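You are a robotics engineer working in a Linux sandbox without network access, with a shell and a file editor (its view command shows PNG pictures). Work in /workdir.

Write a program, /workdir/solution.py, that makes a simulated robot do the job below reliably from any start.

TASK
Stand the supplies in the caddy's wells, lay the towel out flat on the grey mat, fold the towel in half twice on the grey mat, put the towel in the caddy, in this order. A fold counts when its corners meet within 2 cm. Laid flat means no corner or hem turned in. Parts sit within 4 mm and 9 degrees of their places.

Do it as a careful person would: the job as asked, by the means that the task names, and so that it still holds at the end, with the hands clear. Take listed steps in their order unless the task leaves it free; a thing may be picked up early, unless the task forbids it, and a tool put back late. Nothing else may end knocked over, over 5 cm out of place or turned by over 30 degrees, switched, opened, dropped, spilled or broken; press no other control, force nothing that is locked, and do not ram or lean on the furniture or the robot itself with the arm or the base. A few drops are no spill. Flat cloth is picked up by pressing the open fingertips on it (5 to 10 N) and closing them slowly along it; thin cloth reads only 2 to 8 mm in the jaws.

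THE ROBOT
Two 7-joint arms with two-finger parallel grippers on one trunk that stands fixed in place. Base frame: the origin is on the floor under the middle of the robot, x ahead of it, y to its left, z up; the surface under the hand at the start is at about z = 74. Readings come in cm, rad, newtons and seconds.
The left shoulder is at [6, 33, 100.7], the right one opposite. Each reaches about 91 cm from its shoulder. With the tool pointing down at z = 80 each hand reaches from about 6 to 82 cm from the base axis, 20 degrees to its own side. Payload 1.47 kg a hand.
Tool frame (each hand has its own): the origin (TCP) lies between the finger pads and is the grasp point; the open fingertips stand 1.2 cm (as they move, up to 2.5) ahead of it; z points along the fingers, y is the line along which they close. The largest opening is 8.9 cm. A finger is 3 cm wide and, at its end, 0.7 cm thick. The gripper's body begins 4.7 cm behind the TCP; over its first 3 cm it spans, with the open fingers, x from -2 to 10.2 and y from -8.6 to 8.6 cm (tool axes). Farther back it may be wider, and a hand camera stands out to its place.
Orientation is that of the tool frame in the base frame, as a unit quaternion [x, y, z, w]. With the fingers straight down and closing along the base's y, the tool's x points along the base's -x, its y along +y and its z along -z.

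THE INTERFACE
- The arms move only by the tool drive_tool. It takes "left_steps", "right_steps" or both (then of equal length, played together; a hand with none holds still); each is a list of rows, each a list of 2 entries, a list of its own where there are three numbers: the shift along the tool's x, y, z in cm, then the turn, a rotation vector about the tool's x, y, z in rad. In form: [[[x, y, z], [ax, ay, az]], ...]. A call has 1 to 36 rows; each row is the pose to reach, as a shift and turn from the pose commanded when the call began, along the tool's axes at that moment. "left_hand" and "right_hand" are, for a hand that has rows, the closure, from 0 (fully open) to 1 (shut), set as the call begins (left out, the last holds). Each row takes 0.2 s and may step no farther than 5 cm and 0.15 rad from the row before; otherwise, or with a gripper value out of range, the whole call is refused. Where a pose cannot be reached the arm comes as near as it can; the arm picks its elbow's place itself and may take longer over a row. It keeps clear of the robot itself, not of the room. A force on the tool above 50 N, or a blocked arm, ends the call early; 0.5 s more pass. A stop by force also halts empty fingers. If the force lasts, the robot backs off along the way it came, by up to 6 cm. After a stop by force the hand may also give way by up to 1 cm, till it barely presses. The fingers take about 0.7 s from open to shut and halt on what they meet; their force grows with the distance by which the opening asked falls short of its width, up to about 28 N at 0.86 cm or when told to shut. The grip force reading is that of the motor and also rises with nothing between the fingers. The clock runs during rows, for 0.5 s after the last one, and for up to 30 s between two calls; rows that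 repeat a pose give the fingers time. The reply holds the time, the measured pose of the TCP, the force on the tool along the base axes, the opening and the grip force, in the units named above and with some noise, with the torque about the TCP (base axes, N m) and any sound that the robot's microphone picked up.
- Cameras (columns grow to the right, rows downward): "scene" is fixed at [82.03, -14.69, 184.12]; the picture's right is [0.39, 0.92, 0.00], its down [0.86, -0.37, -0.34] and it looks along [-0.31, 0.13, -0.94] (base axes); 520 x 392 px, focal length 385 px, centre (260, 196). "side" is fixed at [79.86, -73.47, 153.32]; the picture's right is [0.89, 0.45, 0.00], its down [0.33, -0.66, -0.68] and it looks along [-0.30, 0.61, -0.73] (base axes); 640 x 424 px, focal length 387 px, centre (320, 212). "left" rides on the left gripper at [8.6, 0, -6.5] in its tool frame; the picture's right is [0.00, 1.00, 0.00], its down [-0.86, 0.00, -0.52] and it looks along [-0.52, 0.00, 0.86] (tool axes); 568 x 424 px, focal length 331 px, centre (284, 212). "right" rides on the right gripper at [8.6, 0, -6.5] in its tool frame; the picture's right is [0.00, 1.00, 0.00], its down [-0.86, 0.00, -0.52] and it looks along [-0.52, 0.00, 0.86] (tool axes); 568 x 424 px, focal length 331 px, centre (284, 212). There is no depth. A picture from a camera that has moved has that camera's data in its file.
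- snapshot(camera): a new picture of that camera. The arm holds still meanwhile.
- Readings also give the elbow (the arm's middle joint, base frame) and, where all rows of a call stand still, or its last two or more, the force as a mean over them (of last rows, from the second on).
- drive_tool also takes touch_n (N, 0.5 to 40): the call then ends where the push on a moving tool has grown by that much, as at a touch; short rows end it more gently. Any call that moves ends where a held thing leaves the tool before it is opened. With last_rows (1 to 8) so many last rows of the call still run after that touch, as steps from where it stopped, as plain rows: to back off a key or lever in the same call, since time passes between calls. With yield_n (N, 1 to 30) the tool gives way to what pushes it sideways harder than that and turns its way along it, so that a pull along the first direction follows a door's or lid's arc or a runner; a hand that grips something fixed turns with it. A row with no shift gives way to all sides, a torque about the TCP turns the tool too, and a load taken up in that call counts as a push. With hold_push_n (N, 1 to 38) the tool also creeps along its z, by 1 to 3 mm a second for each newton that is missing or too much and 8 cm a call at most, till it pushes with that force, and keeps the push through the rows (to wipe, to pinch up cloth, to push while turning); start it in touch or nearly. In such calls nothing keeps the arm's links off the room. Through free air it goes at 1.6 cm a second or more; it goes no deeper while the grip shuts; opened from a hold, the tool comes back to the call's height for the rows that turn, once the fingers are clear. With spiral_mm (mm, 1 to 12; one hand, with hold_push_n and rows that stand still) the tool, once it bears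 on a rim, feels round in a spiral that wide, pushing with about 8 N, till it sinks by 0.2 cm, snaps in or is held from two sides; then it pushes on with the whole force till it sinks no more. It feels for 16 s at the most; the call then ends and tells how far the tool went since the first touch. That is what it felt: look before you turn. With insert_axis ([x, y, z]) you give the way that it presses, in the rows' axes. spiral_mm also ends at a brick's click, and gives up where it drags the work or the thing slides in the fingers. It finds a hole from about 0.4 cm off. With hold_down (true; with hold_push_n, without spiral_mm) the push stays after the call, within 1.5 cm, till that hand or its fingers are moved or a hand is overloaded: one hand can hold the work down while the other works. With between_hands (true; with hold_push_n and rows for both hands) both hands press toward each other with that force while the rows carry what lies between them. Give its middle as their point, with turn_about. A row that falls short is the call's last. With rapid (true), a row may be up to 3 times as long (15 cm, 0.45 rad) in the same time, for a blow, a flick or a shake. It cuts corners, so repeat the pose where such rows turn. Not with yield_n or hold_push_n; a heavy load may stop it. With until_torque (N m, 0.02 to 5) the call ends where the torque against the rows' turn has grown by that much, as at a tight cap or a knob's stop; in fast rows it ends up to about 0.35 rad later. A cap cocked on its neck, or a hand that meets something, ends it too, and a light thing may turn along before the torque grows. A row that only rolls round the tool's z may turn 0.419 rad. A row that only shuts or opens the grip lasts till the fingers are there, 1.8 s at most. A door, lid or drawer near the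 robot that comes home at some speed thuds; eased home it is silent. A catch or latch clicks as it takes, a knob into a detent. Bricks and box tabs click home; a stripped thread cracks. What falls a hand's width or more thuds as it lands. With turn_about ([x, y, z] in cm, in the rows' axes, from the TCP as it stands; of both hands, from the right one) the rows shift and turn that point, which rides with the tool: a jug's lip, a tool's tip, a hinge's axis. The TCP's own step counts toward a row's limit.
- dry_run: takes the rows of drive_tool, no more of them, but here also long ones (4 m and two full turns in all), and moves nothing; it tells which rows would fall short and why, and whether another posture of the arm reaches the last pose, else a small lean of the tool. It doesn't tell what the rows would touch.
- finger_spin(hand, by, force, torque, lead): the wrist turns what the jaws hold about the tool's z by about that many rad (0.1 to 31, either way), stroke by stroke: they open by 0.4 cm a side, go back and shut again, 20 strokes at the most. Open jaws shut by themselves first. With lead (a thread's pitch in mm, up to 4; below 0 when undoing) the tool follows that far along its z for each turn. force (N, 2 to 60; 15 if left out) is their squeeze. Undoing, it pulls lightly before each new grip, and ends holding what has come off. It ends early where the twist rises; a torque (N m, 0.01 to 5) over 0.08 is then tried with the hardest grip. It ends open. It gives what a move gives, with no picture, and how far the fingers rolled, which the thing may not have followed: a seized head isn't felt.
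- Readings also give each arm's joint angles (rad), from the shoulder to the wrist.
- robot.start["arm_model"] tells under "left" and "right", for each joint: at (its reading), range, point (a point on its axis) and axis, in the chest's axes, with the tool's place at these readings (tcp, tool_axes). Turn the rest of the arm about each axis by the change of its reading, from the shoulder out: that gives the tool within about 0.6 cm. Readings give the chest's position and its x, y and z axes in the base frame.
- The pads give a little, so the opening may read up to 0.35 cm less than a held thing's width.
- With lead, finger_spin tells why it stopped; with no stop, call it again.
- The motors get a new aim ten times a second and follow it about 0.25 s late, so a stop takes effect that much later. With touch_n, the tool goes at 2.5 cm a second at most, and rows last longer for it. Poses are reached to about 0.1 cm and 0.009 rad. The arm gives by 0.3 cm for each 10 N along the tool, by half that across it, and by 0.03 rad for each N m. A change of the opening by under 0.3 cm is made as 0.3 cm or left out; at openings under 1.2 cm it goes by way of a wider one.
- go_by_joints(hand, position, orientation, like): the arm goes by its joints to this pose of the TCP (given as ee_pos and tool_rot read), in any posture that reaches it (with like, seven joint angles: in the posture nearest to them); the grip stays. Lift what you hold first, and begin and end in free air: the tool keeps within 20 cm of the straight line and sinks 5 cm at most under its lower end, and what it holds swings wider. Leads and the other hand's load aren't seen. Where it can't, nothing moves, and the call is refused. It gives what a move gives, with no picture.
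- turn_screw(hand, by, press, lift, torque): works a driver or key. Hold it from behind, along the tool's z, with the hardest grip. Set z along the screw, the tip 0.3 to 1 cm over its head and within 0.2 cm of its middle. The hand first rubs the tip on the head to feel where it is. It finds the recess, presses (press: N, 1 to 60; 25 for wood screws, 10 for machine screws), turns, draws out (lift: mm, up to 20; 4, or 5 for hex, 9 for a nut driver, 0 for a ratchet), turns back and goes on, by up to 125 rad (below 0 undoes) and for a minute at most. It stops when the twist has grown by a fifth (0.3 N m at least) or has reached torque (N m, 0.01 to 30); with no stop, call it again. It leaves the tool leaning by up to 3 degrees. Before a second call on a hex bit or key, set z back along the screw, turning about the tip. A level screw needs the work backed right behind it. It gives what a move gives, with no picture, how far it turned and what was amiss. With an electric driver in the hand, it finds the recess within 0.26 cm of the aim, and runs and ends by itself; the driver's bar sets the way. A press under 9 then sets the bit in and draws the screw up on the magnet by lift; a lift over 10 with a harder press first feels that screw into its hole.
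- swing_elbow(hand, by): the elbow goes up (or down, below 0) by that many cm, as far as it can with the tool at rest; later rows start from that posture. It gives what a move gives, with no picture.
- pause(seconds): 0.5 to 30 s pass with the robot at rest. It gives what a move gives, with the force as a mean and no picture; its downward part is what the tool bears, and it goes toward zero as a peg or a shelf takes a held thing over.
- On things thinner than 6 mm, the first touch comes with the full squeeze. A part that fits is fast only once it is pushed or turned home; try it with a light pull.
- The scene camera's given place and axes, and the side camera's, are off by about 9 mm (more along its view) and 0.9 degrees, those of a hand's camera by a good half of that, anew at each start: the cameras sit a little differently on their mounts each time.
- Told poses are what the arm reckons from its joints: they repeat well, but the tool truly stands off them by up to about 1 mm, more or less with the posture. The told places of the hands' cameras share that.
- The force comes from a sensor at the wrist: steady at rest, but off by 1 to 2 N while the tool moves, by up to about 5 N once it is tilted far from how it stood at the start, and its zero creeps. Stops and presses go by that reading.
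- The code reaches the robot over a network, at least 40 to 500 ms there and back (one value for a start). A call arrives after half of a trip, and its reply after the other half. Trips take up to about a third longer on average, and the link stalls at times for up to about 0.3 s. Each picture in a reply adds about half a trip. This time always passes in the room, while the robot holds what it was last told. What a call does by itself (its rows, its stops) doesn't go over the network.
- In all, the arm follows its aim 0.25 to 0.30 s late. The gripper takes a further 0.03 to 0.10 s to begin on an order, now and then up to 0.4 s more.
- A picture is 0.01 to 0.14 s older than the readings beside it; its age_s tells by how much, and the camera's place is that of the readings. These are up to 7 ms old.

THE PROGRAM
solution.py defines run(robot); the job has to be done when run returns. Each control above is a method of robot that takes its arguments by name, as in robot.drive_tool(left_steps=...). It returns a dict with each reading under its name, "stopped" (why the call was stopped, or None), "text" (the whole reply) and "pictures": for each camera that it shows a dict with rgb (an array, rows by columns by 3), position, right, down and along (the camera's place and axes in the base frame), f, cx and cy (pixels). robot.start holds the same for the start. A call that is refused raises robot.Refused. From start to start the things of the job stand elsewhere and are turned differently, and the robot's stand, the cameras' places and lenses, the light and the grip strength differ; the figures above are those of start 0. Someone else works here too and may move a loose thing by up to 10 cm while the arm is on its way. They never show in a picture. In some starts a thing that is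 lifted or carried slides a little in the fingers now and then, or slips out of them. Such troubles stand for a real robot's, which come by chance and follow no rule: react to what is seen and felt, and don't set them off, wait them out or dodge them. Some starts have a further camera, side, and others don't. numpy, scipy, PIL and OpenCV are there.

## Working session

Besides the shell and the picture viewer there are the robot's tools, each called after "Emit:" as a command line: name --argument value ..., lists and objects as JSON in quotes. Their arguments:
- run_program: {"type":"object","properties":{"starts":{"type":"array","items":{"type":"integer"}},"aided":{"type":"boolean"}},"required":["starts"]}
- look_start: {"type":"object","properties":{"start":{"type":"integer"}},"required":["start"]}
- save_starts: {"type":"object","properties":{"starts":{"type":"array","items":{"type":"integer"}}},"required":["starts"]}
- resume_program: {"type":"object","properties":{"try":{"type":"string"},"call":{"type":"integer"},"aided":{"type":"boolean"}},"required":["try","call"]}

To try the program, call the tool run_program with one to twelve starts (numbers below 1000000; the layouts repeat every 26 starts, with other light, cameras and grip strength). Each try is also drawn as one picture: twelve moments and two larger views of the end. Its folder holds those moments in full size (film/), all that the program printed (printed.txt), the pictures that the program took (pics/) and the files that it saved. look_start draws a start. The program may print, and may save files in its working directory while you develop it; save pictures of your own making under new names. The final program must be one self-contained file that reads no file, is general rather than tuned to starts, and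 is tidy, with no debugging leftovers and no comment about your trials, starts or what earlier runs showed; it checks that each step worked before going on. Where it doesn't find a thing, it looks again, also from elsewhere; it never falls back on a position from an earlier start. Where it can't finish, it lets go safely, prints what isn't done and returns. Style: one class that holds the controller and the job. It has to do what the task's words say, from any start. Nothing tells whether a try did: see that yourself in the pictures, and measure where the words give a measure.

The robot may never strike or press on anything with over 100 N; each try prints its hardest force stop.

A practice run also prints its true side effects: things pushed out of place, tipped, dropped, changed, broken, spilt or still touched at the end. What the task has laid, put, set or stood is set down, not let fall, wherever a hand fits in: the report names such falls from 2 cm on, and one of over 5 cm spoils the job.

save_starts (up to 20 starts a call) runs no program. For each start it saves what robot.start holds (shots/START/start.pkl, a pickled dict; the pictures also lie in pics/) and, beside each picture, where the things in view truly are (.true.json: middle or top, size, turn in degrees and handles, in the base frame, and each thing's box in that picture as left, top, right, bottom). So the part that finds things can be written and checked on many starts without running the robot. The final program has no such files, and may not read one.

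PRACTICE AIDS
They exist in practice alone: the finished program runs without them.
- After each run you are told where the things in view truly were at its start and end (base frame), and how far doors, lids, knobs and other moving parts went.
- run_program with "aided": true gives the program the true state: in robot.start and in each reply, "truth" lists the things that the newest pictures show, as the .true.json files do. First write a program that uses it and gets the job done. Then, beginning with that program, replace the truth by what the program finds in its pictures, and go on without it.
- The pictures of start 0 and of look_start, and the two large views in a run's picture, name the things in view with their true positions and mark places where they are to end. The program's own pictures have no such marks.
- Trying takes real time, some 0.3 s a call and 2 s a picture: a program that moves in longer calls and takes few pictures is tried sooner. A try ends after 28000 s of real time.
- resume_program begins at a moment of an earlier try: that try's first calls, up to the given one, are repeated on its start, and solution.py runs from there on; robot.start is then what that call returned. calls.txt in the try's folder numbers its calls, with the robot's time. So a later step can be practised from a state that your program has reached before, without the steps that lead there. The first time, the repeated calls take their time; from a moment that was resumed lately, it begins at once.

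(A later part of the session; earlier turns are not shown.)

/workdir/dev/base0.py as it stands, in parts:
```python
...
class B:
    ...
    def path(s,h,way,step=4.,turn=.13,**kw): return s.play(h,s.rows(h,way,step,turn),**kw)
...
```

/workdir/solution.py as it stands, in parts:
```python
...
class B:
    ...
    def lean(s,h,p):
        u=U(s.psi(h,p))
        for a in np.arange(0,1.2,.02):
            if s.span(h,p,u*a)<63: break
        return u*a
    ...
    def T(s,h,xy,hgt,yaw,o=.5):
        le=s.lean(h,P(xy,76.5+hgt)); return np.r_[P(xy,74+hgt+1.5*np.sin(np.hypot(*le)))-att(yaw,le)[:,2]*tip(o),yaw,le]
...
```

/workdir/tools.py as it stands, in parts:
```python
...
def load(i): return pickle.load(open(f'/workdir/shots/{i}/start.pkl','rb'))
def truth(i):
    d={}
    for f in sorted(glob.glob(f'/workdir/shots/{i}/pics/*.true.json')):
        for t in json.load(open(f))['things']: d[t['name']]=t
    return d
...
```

View /workdir/v/a.png

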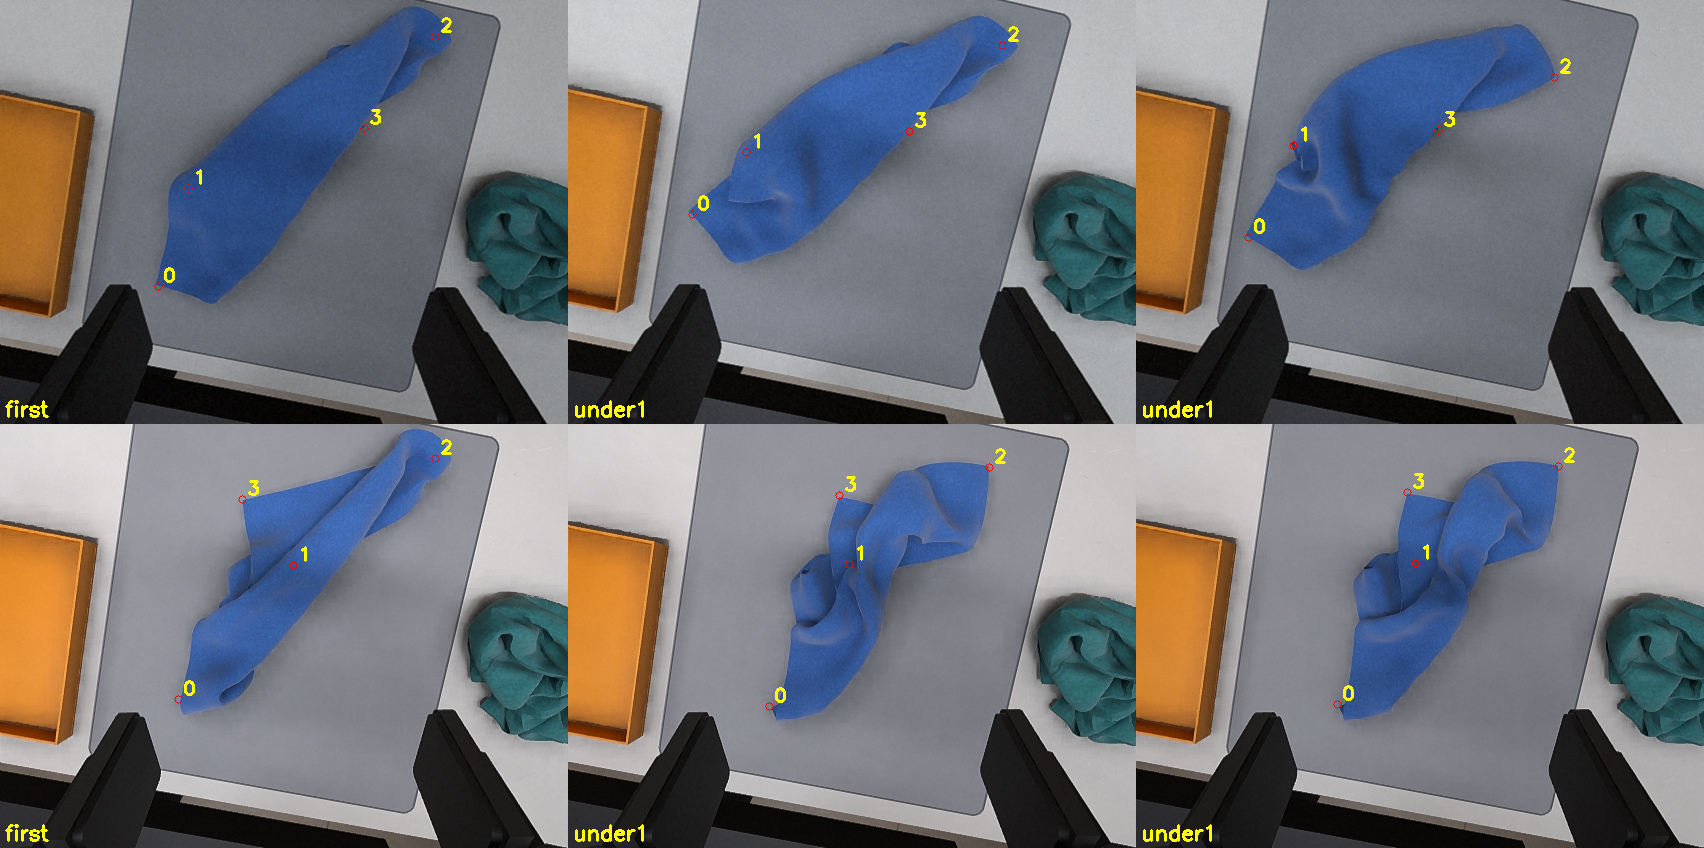

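```bash
cd /workdir; grep -E "^(drive|duo|hold)" runs/010_start3/log.txt | cut -c1-210 | head -32; head -c 1500 runs/010_start3/printed.txt; python3 -c "
from tools import *
s=load(0); print(s['text'][:1500]); print(s['arm_model']['left'])"
```

```text
drive right n=32 t=7.1 real=7.0 [63.96  1.7  77.5   2.38  0.07  0.07] err [ 0.03 -0.05 -0.03 -0.  ] F [0.0, 0.1, 0.3] open 3.99  [ 0.72  0.88 -0.26  1.35  0.3   0.85  1.14]
hold right g=None t=8.8 real=6.1 pos [64.13  1.88 76.7 ] F [-0.3, 0.5, 5.1] open 4.05 0.5 None
hold right g=1 t=10.3 real=5.0 pos [64.19  1.99 76.89] F [-0.2, 1.0, 7.7] open 0.45 23.0 None
drive right n=2 t=11.4 real=3.7 [63.75  1.5  79.17  2.38  0.06  0.07] err [-0.18 -0.25 -0.71 -0.  ] F [-0.2, 0.3, 0.2] open 0.39  [ 0.72  0.85 -0.26  1.34  0.29  0.9   1.14]
drive right n=7 t=13.7 real=7.5 [ 60.04 -10.04  86.58   2.37   0.    -0.  ] err [-0.05  0.04  0.12 -0.  ] F [-0.1, -0.1, -0.3] open 0.39  [ 0.68  0.52 -0.34  1.67  0.2   0.99  1.04]
drive left n=26 t=19.8 real=18.7 [66.97 13.61 77.76  3.28  0.02 -0.1 ] err [ 0.07 -0.04  0.23  0.  ] F [-0.3, 0.6, 4.0] open 4.05  [-0.34  1.    0.88  1.46 -0.76  0.99  0.82]
hold left g=None t=21.6 real=6.7 pos [67.02 13.5  77.59] F [0.0, -0.4, 5.8] open 4.08 1.0 None
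hold left g=1 t=23.2 real=6.4 pos [67.   13.2  77.67] F [0.1, -2.8, 6.9] open 0.27 22.6 None
drive left n=2 t=24.3 real=4.8 [66.88 14.07 79.35  3.28  0.01 -0.09] err [-0.02  0.42 -0.53 -0.  ] F [0.1, -0.2, -0.2] open 0.27  [-0.35  0.98  0.89  1.46 -0.73  1.03  0.8 ]
drive left n=4 t=26.1 real=7.0 [66.92 13.36 91.44  3.28 -0.   -0.  ] err [-0.02 -0.05 -0.02 -0.  ] F [0.3, 0.4, 0.1] open 0.27  [-0.26  0.84  0.93  1.26 -0.66  1.35  0.78]
duo 16 30.9 err [0.15 0.06] gap 33.6 F [0.1, -0.6, 0.1] [-0.4, 0.5, -0.6] 0.27 0.39 None
duo 3 33.0 err [0.18 0.1 ] gap 35.6 F [0.1, -0.6, 0.0] [-0.2, 0.6, 0.0] 0.27 0.39 None
duo 3 34.4 err [0.03 0.06] gap 36.7 F [0.2, -1.0, -0.1] [-0.1, 0.5, -0.6] 0.27 0.39 None
duo 3 35.7 err [0.01 0.05] gap 37.6 F [0.1, -1.3, 0.1] [-0.5, 1.0, -0.4] 0.27 0.39 None
duo 3 37.0 err [0.05 0.09] gap 38.6 F [0.1, -1.8, 0.2] [-0.5, 1.6, -0.4] 0.27 0.39 None
duo 20 42.2 err [0.27 0.1 ] gap 37.3 F [0.1, -1.0, -0.3] [-0.2, 1.1, 0.3] 0.27 0.39 None
duo 2 43.6 err [0.07 0.05] gap 37.5 F [0.2, -0.2, -0.3] [-0.4, 0.1, 0.1] 2.67 2.73 None
duo 3 44.9 err [0.05 0.08] gap 37.6 F [0.6, 0.3, -0.3] [0.1, -0.1, 0.1] 2.67 2.73 None
drive left n=12 t=48.0 real=3.0 [ 34.93  34.97 105.06   3.14   0.    -0.  ] err [-0.07 -0.03  0.06 -0.  ] F [0.2, -0.6, -0.1] open 2.67  [-1.82  1.18  2.39  2.3  -0.71  1.82  0.77]
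drive right n=7 t=50.3 real=1.8 [ 44.01 -25.33 106.53   3.34   0.44   0.1 ] err [ 0.07 -0.1   0.12 -0.  ] F [0.0, 0.0, -0.2] open 8.88  [ 0.32 -0.67 -0.1   2.5  -0.09  0.86  0.07]
drive right n=10 t=53.2 real=2.5 [ 45.25 -39.05  77.54   2.96   0.02   0.09] err [ 0.06 -0.15  0.01 -0.  ] F [0.0, 0.1, 0.2] open 3.99  [ 0.2   0.15 -0.37  2.51  0.33  0.5  -0.26]
hold right g=None t=55.0 real=3.6 pos [ 45.3  -38.99  76.61] F [-4.8, -0.4, 10.5] open 4.08 2.2 None
hold right g=1 t=56.5 real=4.0 pos [ 45.5  -38.81  76.74] F [0.9, 2.2, 6.2] open 0.24 22.9 None
drive right n=2 t=57.6 real=3.1 [ 44.94 -39.05  79.51   2.96   0.01   0.09] err [-0.25 -0.15 -0.37 -0.  ] F [-0.1, 0.3, -0.2] open 0.24  [ 0.21  0.09 -0.39  2.51  0.24  0.57 -0.2 ]
drive right n=8 t=59.9 real=7.3 [ 47.97 -24.02  87.6    2.96  -0.    -0.  ] err [ 0.02  0.13 -0.06 -0.  ] F [-0.2, -0.1, -0.5] open 0.24  [ 0.42 -0.01 -0.21  2.33 -0.    0.83  0.4 ]
drive right n=8 t=62.4 real=6.6 [50.92 -8.62 77.79  2.96  0.    0.  ] err [ 0.07  0.03  0.13 -0.  ] F [-0.4, 0.4, 0.2] open 0.24  [ 0.56  0.42 -0.06  2.08  0.04  0.64  0.66]
hold right g=0.6629213483146068 t=64.4 real=3.4 pos [50.86 -8.69 77.78] F [-0.4, 0.1, -0.1] open 3.03 0.1 None
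drive right n=3 t=65.7 real=2.5 [50.87 -8.68 85.8   2.96  0.01 -0.  ] err [0.01 0.01 0.02 0.  ] F [-0.1, 0.4, 0.5] open 3.03  [ 0.56  0.26 -0.07  2.04  0.02  0.83  0.67]
drive right n=7 t=68.7 real=2.3 [ 44.24 -25.19 106.4    3.35   0.43   0.09] err [ 0.3   0.04 -0.01  0.  ] F [-0.2, 0.4, -0.1] open 8.88  [ 0.48 -0.67 -0.22  2.49 -0.21  0.87  0.17]
flat 0.53 [ 45.   -4.   74.8  56.7 -13.3  74.3  34.7 -45.5  74.5  55.4 -33.8  74.3]
fold1 [ 45.   -4.2  74.8  56.8 -13.4  74.3  55.3 -23.4  74.3  58.3 -14.4  74.7]
t: 0.0
left_ee_pos: [37.96, 26.45, 106.82]
left_tool_rot: [0.0, 1.0, 0.0, 0.0]
left_ft_force: [0.0, 0.0, 0.0]
left_ft_torque: [0.0, 0.0, 0.0]
left_opening: 8.89
left_grip_force: 0.0
left_joint angles: [1.398, -0.862, -0.766, 2.192, -0.557, 1.639, -2.344]
left_elbow: [6.19, 53.12, 122.6]
right_ee_pos: [38.35, -7.8, 106.31]
right_tool_rot: [0.0, 1.0, 0.0, 0.0]
right_ft_force: [0.0, 0.0, 0.0]
right_ft_torque: [0.0, 0.0, 0.0]
right_opening: 8.89
right_grip_force: 0.0
right_joint angles: [0.759, -0.234, -0.087, 2.011, -0.021, 1.365, -2.461]
right_elbow: [5.11, -34.51, 130.41]
chest position: [0.01, -0.0, 100.71]
chest axes: [[1.0, 0.0, 0.0], [0.0, 1.0, 0.0], [0.0, 0.0, 1.0]]
{'at': [1.39731, -0.86307, -0.76568, 2.19144, -0.55624, 1.63834, -2.34468], 'range': [[-3.05433, 3.05433], [-2.02458, 2.05949], [-3.05433, 3.05433], [-0.05236, 3.15905], [-3.05433, 3.05433], [-1.65806, 3.10669], [-3.05433, 3.05433]], 'point': [[6.0, 33.0, 0.0], [6.0, 33.0, 0.0], [2.16, 54.93, 19.05], [6.17, 53.13, 21.93], [32.67, 31.87, 30.8], [32.67, 31.87, 30.8], [37.98, 26.43, 21.1]], 'axis': [[0.0, 0.0, -1.0], [0.985, 0.1725, 0.0], [0.1311, -0.7484, -0.6502], [0.6324, 0.5682, -0.5266], [-0.6973, 0.7136, -0.0674], [0.7152, 0.6989, 0.0002], [-0.0001, -0.0002, 1.0]], 'slides': [False, False, False,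 False, False, False, False], 'tcp': [37.98, 26.44, 6.12], 'tool_axes': [[-1.0, 0.0, -0.0001], [0.0, 1.0, 0.0002], [0.0001, 0.0002, -1.0]]}
```

```bash
cd /workdir; cat > dev/base4.py <<'EOF'
import numpy as np, cv2, time, pickle
from scipy.spatial.transform import Rotation as Rot
np.set_printoptions(precision=2,suppress=True,linewidth=200)
TABLE=74.; TIP=2.45; WIDE=8.9
DOWN=np.diag([-1.,1.,-1.])
SH={'left':np.array([6,33,100.7]),'right':np.array([6,-33,100.7])}
def U(a): return np.array([np.cos(a),np.sin(a)])
def ang(v): return np.arctan2(v[1],v[0])
def norm(v): return np.linalg.norm(v,axis=-1)
def unit(v): return v/norm(v)
def wrap(a,per=2*np.pi): return (a+per/2)%per-per/2
def att(yaw,lean=(0,0)):
    return Rot.from_rotvec([lean[1],-lean[0],0]).as_matrix()@Rot.from_euler('z',yaw).as_matrix()@DOWN
def W(xy,h,yaw,lean=(0,0)): return np.r_[xy[:2],TABLE+h,yaw,lean]
_log=open('log.txt','w',buffering=1)
def log(*a): print(*a,file=_log)
class B:
    def __init__(s,robot):
        s.r=robot; s.now={}; s.n=0; s.truth={}; s.take(robot.start); s.t0=time.time()
    def take(s,rep):
        s.now.update(rep)
        for t in rep.get('truth',[]) or []: s.truth[t['name']]=t
        return rep
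    def tcp(s,h): return np.array(s.now[h+'_ee_pos'],float)
    def rot(s,h): return Rot.from_quat(s.now[h+'_tool_rot']).as_matrix()
    def force(s,h): return np.array(s.now[h+'_ft_force'])
    def psi(s,h,p): return ang(np.array(p[:2])-SH[h][:2])
    def pose(s,h):
        R=s.rot(h); z=R[:,2]; lean=U(ang(z))*np.arccos(np.clip(-z[2],-1,1))
        Y=R.T@att(0,lean); y=np.arctan2(Y[1,0],Y[0,0]); q=s.now[h+'_joint angles'][6]
        near=s.psi(h,s.tcp(h))+np.pi+(q if h=='left' else -q)
        return np.r_[s.tcp(h)+TIP*z,near+wrap(y-near),lean]
    def reach(s,h,w):
        leans=w[4:]+np.outer(np.linspace(0,1.5,151),U(s.psi(h,w))); a=np.maximum(norm(leans),1e-6)
        z=np.c_[leans*(np.sin(a)/a)[:,None],-np.cos(a)]
        d=w[:3]-(24.7+TIP)*z-SH[h]; al=(d*z).sum(1)
        span=np.hypot(al,norm(d-al[:,None]*z)-7.6)+2*a
        k=np.argmin(np.maximum(span,63.))
        return np.r_[w[:4],leans[k]]
    def yaw(s,h,p,y,per=np.pi):
        c=s.psi(h,p)+np.pi
        return c+wrap(y-c,per)
    def move(s,ways,step=4.5,turn=.135,opening=None,**kw):
        H=list(ways); a=np.array([s.pose(h) for h in H]); poses=[]
        for goal in zip(*ways.values()):
            b=np.array(goal); n=int(norm(b-a).max()/2)+4
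            line=np.array([a]+[[s.reach(h,w) for h,w in zip(H,a+(b-a)*k/n)] for k in range(1,n+1)])
            d=np.diff(line,axis=0); cost=np.maximum(norm(d[...,:3])/step,(norm(d[...,3:])+.4*np.abs(d[...,3])*norm(line[1:,:,4:]).clip(0,1))/turn).max(1)
            c=np.r_[0,np.cumsum(cost+1e-6)]; t=np.linspace(0,c[-1],int(np.ceil(c[-1]))+1)[1:]
            poses+=list(np.stack([np.interp(t,c,col) for col in line.reshape(n+1,-1).T],1).reshape(len(t),-1,6)); a=line[-1]
        while poses:
            part,poses=poses[:36],poses[36:]; k={}
            for i,h in enumerate(H):
                p0,R0=s.tcp(h),s.rot(h); Rs=[att(q[i,3],q[i,4:]) for q in part]
                k[h+'_steps']=[[(R0.T@(q[i,:3]-TIP*R[:,2]-p0)).tolist(),Rot.from_matrix(R0.T@R).as_rotvec().tolist()] for q,R in zip(part,Rs)]
                if opening is not None: k[h+'_hand']=1-opening/WIDE
            rep=s.take(s.r.drive_tool(**k,**kw))
            e=np.array([s.pose(h) for h in H])-part[-1]
            for i,h in enumerate(H): log(f'move {h} n={len(part)} t={rep["t"]:.1f}',s.pose(h),'err',e[i,:4],'F',s.force(h),'open',rep[h+'_opening'],np.array(rep[h+'_joint angles']),rep['stopped'] or '')
            if rep['stopped'] or (norm(e[:,:3]).max()>1.5 and not kw): log('SHORT',rep['text'][:300].replace('\n',' | ')); return False
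        return True
    def go(s,h,*way,**kw): return s.move({h:way},**kw)
    def hold(s,H,n,opening=None,**kw):
        H=[H] if isinstance(H,str) else H; a={}
        for h in H:
            a[h+'_steps']=[[[0,0,0],[0,0,0]]]*n
            if opening is not None: a[h+'_hand']=1-opening/WIDE
        rep=s.take(s.r.drive_tool(**a,**kw))
        for h in H: log(f'hold {h} o={opening} t={rep["t"]:.1f}',s.pose(h)[:3],'F',s.force(h),'open',rep[h+'_opening'],rep['stopped'] or '')
        return rep
    def up(s,h,H,**kw):
        p=s.pose(h); p[2]=max(p[2],TABLE+H); return s.go(h,p,**kw)
    def park(s,h,joints=False):
        sg=1 if h=='left' else -1; p=np.array([32,sg*42,110.]); psi=s.psi(h,p)
        if joints:
            s.take(s.r.go_by_joints(hand=h,position=p.tolist(),orientation=Rot.from_matrix(att(psi+np.pi)).as_quat().tolist(),like=[-sg*psi,-.5,0,2.2,0,1.3,0]))
            log('park',h,s.pose(h),np.array(s.now[h+'_joint angles']))
        else:
            q=s.pose(h); q[2]=max(q[2],TABLE+16); s.go(h,q,W(p,33,psi+np.pi))
    def snap(s,c,tag=''):
        if c not in s.r.start['pictures']: return
        rep=s.take(s.r.snapshot(camera=c)); p=rep['pictures'][c]
        pickle.dump(dict(pic=p,truth=s.truth,tag=tag,read={k:v for k,v in s.now.items() if k not in('pictures','truth')}),open(f'snap{s.n:03d}_{c}.pkl','wb'))
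        log('SNAP',s.n,c,tag,f'wall={time.time()-s.t0:.0f}',{k:v for k,v in s.truth.get('towel',{}).items() if k in('own_corners','lies_open','top_z')}); s.n+=1
        return p
    def corners(s): return np.array(s.truth['towel']['own_corners'])
    def look(s,h,c,tag='',H=42):
        psi=s.psi(h,c); yaw=psi+np.pi
        for a in np.arange(.45,1.4,.05):
            R=att(yaw,U(psi)*a); ray=R@np.array([-.43,0,.91])
            w=np.r_[np.r_[c,TABLE]+ray/ray[2]*H-R@[8.6,0,-6.5-TIP],yaw,U(psi)*a]
            if np.allclose(s.reach(h,w),w): break
        q=s.pose(h); q[2]=max(q[2],TABLE+10)
        s.go(h,q,w,opening=WIDE)
        return s.snap(h,tag)
    def outline(s,pic):
        im=cv2.GaussianBlur(pic['rgb'].astype(np.float32),(0,0),1); S=im.sum(2)+20
        m=(((im[...,2]-im[...,0])/S>.13)&(im[...,2]>1.2*im[...,1])).astype(np.uint8)
        m=cv2.morphologyEx(m,cv2.MORPH_CLOSE,np.ones((5,5),np.uint8))
        c=max(cv2.findContours(m,cv2.RETR_EXTERNAL,cv2.CHAIN_APPROX_NONE)[0],key=cv2.contourArea)[:,0].astype(float)
        r=pic['along']+np.outer((c[:,0]-pic['cx'])/pic['f'],pic['right'])+np.outer((c[:,1]-pic['cy'])/pic['f'],pic['down'])
        return (pic['position']+r*((74.4-pic['position'][2])/r[:,2])[:,None])[:,:2]
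    def pinch(s,h,c,d,inset=1.,o=4.,tilt=.1,push=7,yaw=None):
        g=c+d*inset; yaw=s.yaw(h,g,ang(d)+np.pi/2) if yaw is None else yaw
        w=s.reach(h,W(g,1,yaw,d*tilt)); R=att(yaw,w[4:])
        low=1.5*abs(R[2,0])+(o/2+.7)*abs(R[2,1])
        at=lambda z: np.r_[np.r_[g,TABLE+low+.3]+R[:,2]/R[2,2]*z,w[3:]]
        q=s.pose(h); q[2]=max(q[2],TABLE+8)
        s.go(h,q,at(8),at(2.5),at(1.),at(.5),opening=o)
        s.hold(h,5,hold_push_n=push)
        s.hold(h,2,opening=0,hold_push_n=push)
        s.go(h,at(2.),step=2); got=s.now[h+'_opening']
        C=s.corners(); k=np.argmin(norm(C-s.pose(h)[:3]))
        log('PINCH',h,'k',k,'open',got,'rel',np.array([(C[k]-s.pose(h)[:3])[:2]@d,(C[k]-s.pose(h)[:3])[2]]),'lean',norm(w[4:]).round(2))
        return got>.14
    def seize(s,h,c,d):
        for kw in (dict(),dict(inset=1.6,o=5),dict(inset=2.2,tilt=0)):
            if s.pinch(h,c,d,**kw): return True
        return False
    def release(s,H,o=3.):
        H=[H] if isinstance(H,str) else H
        s.hold(H,2,opening=o)
        s.move({h:[s.pose(h)+np.r_[-att(0,s.pose(h)[4:])[:,2]*3,0,0,0],s.pose(h)+[0,0,10,0,0,0]] for h in H},step=3)
    def snapc(s,c,r=2.):
        C=s.corners()[:,:2]; k=np.argmin(norm(C-c)); log('SEEN',c,'k',k,'off',C[k]-c)
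        return C[k] if norm(C[k]-c)<r else c
    def taut(s,at,w0,w1):
        H=('left','right')
        for w in np.arange(w0,w1+.1,1.5):
            s.move({h:[p,p] for h,p in at(w).items()},step=2)
            u=unit(s.pose('right')[:3]-s.pose('left')[:3]); T=(s.force('left')-s.force('right'))@u/2
            log('TAUT',w,T.round(2))
            if w==w0: T0=T
            if T-T0>1.2: break
        return w
    def setup(s):
        s.m=np.array(s.truth['grey mat']['top'][:2])
        s.M,s.O,s.sg=('right','left',1) if s.m[1]<0 else ('left','right',-1)
    def spread(s):
        m,M,O,sg=s.m,s.M,s.O,s.sg
        N=m+[-18,15*sg]; d=U(-sg*np.pi/4); n=U(sg*np.pi/4)
        pts=s.outline(s.look(M,np.array(s.truth['towel']['centre'][:2]),'heap',35)); mid=pts.mean(0)
        c=s.snapc(pts[np.argmax(norm(pts-mid)+.5*(pts-mid)@unit(m-mid))],3)
        for _ in range(2):
            s.seize(M,c,unit(mid-c))
            y=s.pose(M)[3]; y2=s.yaw(M,m,ang(d)+np.pi/2)
            s.go(M,W(c,10,y),W(m+[8,-2],32,y),W(m+[-6,0],54,y2),W(N-d*4,54,y2),W(N-d*4,51,y2),W(N+d*24,24,y2),W(N+d*50,3,y2),step=3.5)
            pts=s.outline(s.look(O,N+d*4,'tube',28)); F=s.pose(M)[:2]
            c=s.snapc(pts[np.argmax(norm(pts-F))]); L=norm(c-F); log('LENGTH',L)
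            if L>44: break
            s.park(O); s.release(M); mid=F
        s.seize(O,c,unit(F-c))
        yo,ym=s.pose(O)[3],s.pose(M)[3]; mid=N+d*24
        at=lambda w,off=22,h=30:{O:W(mid+n*off-d*24,h,yo),M:W(mid+n*off+d*(w-24),h,ym)}
        s.move({h:[p,q] for (h,p),q in zip(at(43,0,14).items(),at(43).values())},step=3.5)
        w=s.taut(at,44,50)-1; s.snap('side','diag')
        legs=[at(w,22,25),at(w,12,13),at(w,-1,3),at(w,-3,1.5)]
        s.move({h:[l[h] for l in legs] for h in (O,M)},step=3)
        s.release(M)
        pts=s.outline(s.look(M,mid+n*8,'triangle'))
        A=s.pose(O)[:2]; far=pts[(pts-A)@n>12]
        c=s.snapc(far[np.argmax((far-A)@unit(n+.45*d))]); log('EDGE',norm(c-A))
        s.seize(M,c,unit(unit(A-c)+unit(A+d*49-c)))
        s.lay()
    def lay(s):
        m,M,O,sg=s.m,s.M,s.O,s.sg
        yo,ym=s.pose(O)[3],s.pose(M)[3]
        dy=abs(m[1]+sg*19-SH[O][1]); xf=np.clip(6+np.sqrt(82**2-dy**2),m[0]+6.5,m[0]+13); ye=m[1]+sg*(18.5 if xf>m[0]+7 else 20)
        at=lambda w,x=xf-6,h=36:{O:W([x,ye],h,yo),M:W([x,ye-sg*w],h,ym)}
        s.move({O:[W(s.pose(O),12,yo),at(33)[O]],M:[W(s.pose(M),14,ym),at(33)[M]]},step=3.5)
        w=s.taut(at,34.5,40.5)-.7; s.snap('side','sheet')
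        legs=[at(w,xf+2,34),at(w,xf+2,29),at(w,xf-12,15),at(w,xf-27,3),at(w,xf-29,1.5)]
        s.move({h:[l[h] for l in legs] for h in (O,M)},step=3)
        s.release((O,M)); s.park(O)
        s.look(M,m+[-3,0],'laid',45)
    def rect(s):
        C=s.corners()[:,:2]; o=np.argsort(C[:,0]); near=C[o[:2]]; far=C[o[2:]]
        near=near[np.argsort(-s.sg*near[:,1])]; far=far[np.argsort(-s.sg*far[:,1])]
        return near,far
    def fold1(s,hgt=10,side=1.8,tilt=0.):
        near,far=s.rect(); e=unit(near[1]-near[0]); ways={}
        for i,h in enumerate((s.O,s.M)):
            a=near[i]+e*side*(1-2*i); b=far[i]+unit(far[1]-far[0])*side*(1-2*i); d=unit(b-a)
            s.seize(h,a,d); y=s.pose(h)[3]; a=a+d; b=b-d
            ways[h]=[W(a+(b-a)*(1-np.cos(np.pi*t))/2,hgt*np.sin(np.pi*t)+2,y,-d*tilt*t) for t in np.linspace(0,1,9)[1:]]
        s.move(ways,step=3); s.snap('side','fold1 end'); s.release((s.O,s.M)); s.park(s.O)
        s.look(s.M,s.m+[3,0],'fold1',42)
    def fold2(s,hgt=10,inset=1.,o=4.,tilt=.1,over=0.):
        h=s.M; pts=s.outline(s.now['pictures'][h]).astype(np.float32)
        (cx,cy),(a,b),th=cv2.minAreaRect(pts); u=U(np.radians(th)+(0 if a>b else np.pi/2)); u*=np.sign(u[1]*s.sg); L=max(a,b); c=np.array([cx,cy])
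        A=c-u*L/2; E=c+u*(L/2-inset+over); log('STRIP',c,a,b)
        s.pinch(h,A,u,inset,o,tilt); y=s.pose(h)[3]; A=A+u*inset
        s.go(h,*[W(A+(E-A)*(1-np.cos(np.pi*t))/2,hgt*np.sin(np.pi*t)+2.5,y) for t in np.linspace(0,1,9)[1:]],step=3)
        s.snap('side','fold2 end'); s.release(h); s.look(h,c+u*10,'fold2',35)
EOF
cat dev/base4.py > solution.py; cat >> solution.py <<'EOF'
def run(robot):
    b=B(robot); b.setup(); v=int(robot.start['left_ee_pos'][0]*100)%4
    for h in ('left','right'): b.park(h,True)
    b.spread(); t=b.truth['towel']; print('flat',t['lies_open'],(b.corners()-np.r_[b.m,74]).round(0).ravel())
    if t['lies_open']<.85: return
    b.fold1([8,11,13,11][v],tilt=[0,0,0,.4][v]); print('f1',v,(b.corners()-np.r_[b.m,74]).round(1).ravel())
    b.fold2([8,12,16,12][v],*[(1.,4,.1),(1.5,5,.1),(1.,4,.1),(1.5,6,.3)][v]); print('f2',(b.corners()-np.r_[b.m,74]).round(1).ravel())
EOF
python3 - <<'EOF'
import sys; sys.path.insert(0,'/workdir'); import os; os.chdir('/tmp')
from tools import *; import solution as S
for i in (0,1,25):
    class R: start=load(i)
    b=S.B(R)
    for h in ('left','right'):
        p=b.pose(h); print(p, np.abs(S.att(p[3],p[4:])-b.rot(h)).max())
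# general check of yaw recovery
from scipy.spatial.transform import Rotation as Rot
b.now['left_tool_rot']=Rot.from_matrix(S.att(2.7,(.3,-.5))).as_quat(); print(b.pose('left'))
for r in (70,75,80,84,87,89): print(r,b.reach('left',S.W([6+r,33],1,3.14))[4:],b.reach('left',S.W([6+r,33],34,3.14))[4:])
EOF
```

```text
[ 37.96  26.45 104.37   0.     0.     0.  ] 0.0
[ 38.35  -7.8  103.86   6.28   0.     0.  ] 2.4492935982947064e-16
[ 47.86  35.44 102.22   6.29   0.    -0.  ] 5.271000649842428e-14
[ 49.76  -1.76 104.4    6.28   0.     0.  ] 4.9877636743023146e-14
[ 42.72  48.96 103.21   6.29   0.     0.  ] 3.209238430557093e-17
[ 34.76 -30.55 108.96   6.28   0.     0.  ] 2.4492935982947064e-16
[ 43.41  47.8  103.61   8.98   0.3   -0.5 ]
70 [0. 0.] [0.32 0.  ]
75 [0.19 0.  ] [0.5 0. ]
80 [0.42 0.  ] [0.69 0.  ]
84 [0.69 0.  ] [0.88 0.  ]
87 [0.96 0.  ] [1.1 0. ]
89 [0.97 0.  ] [1.33 0.  ]
```

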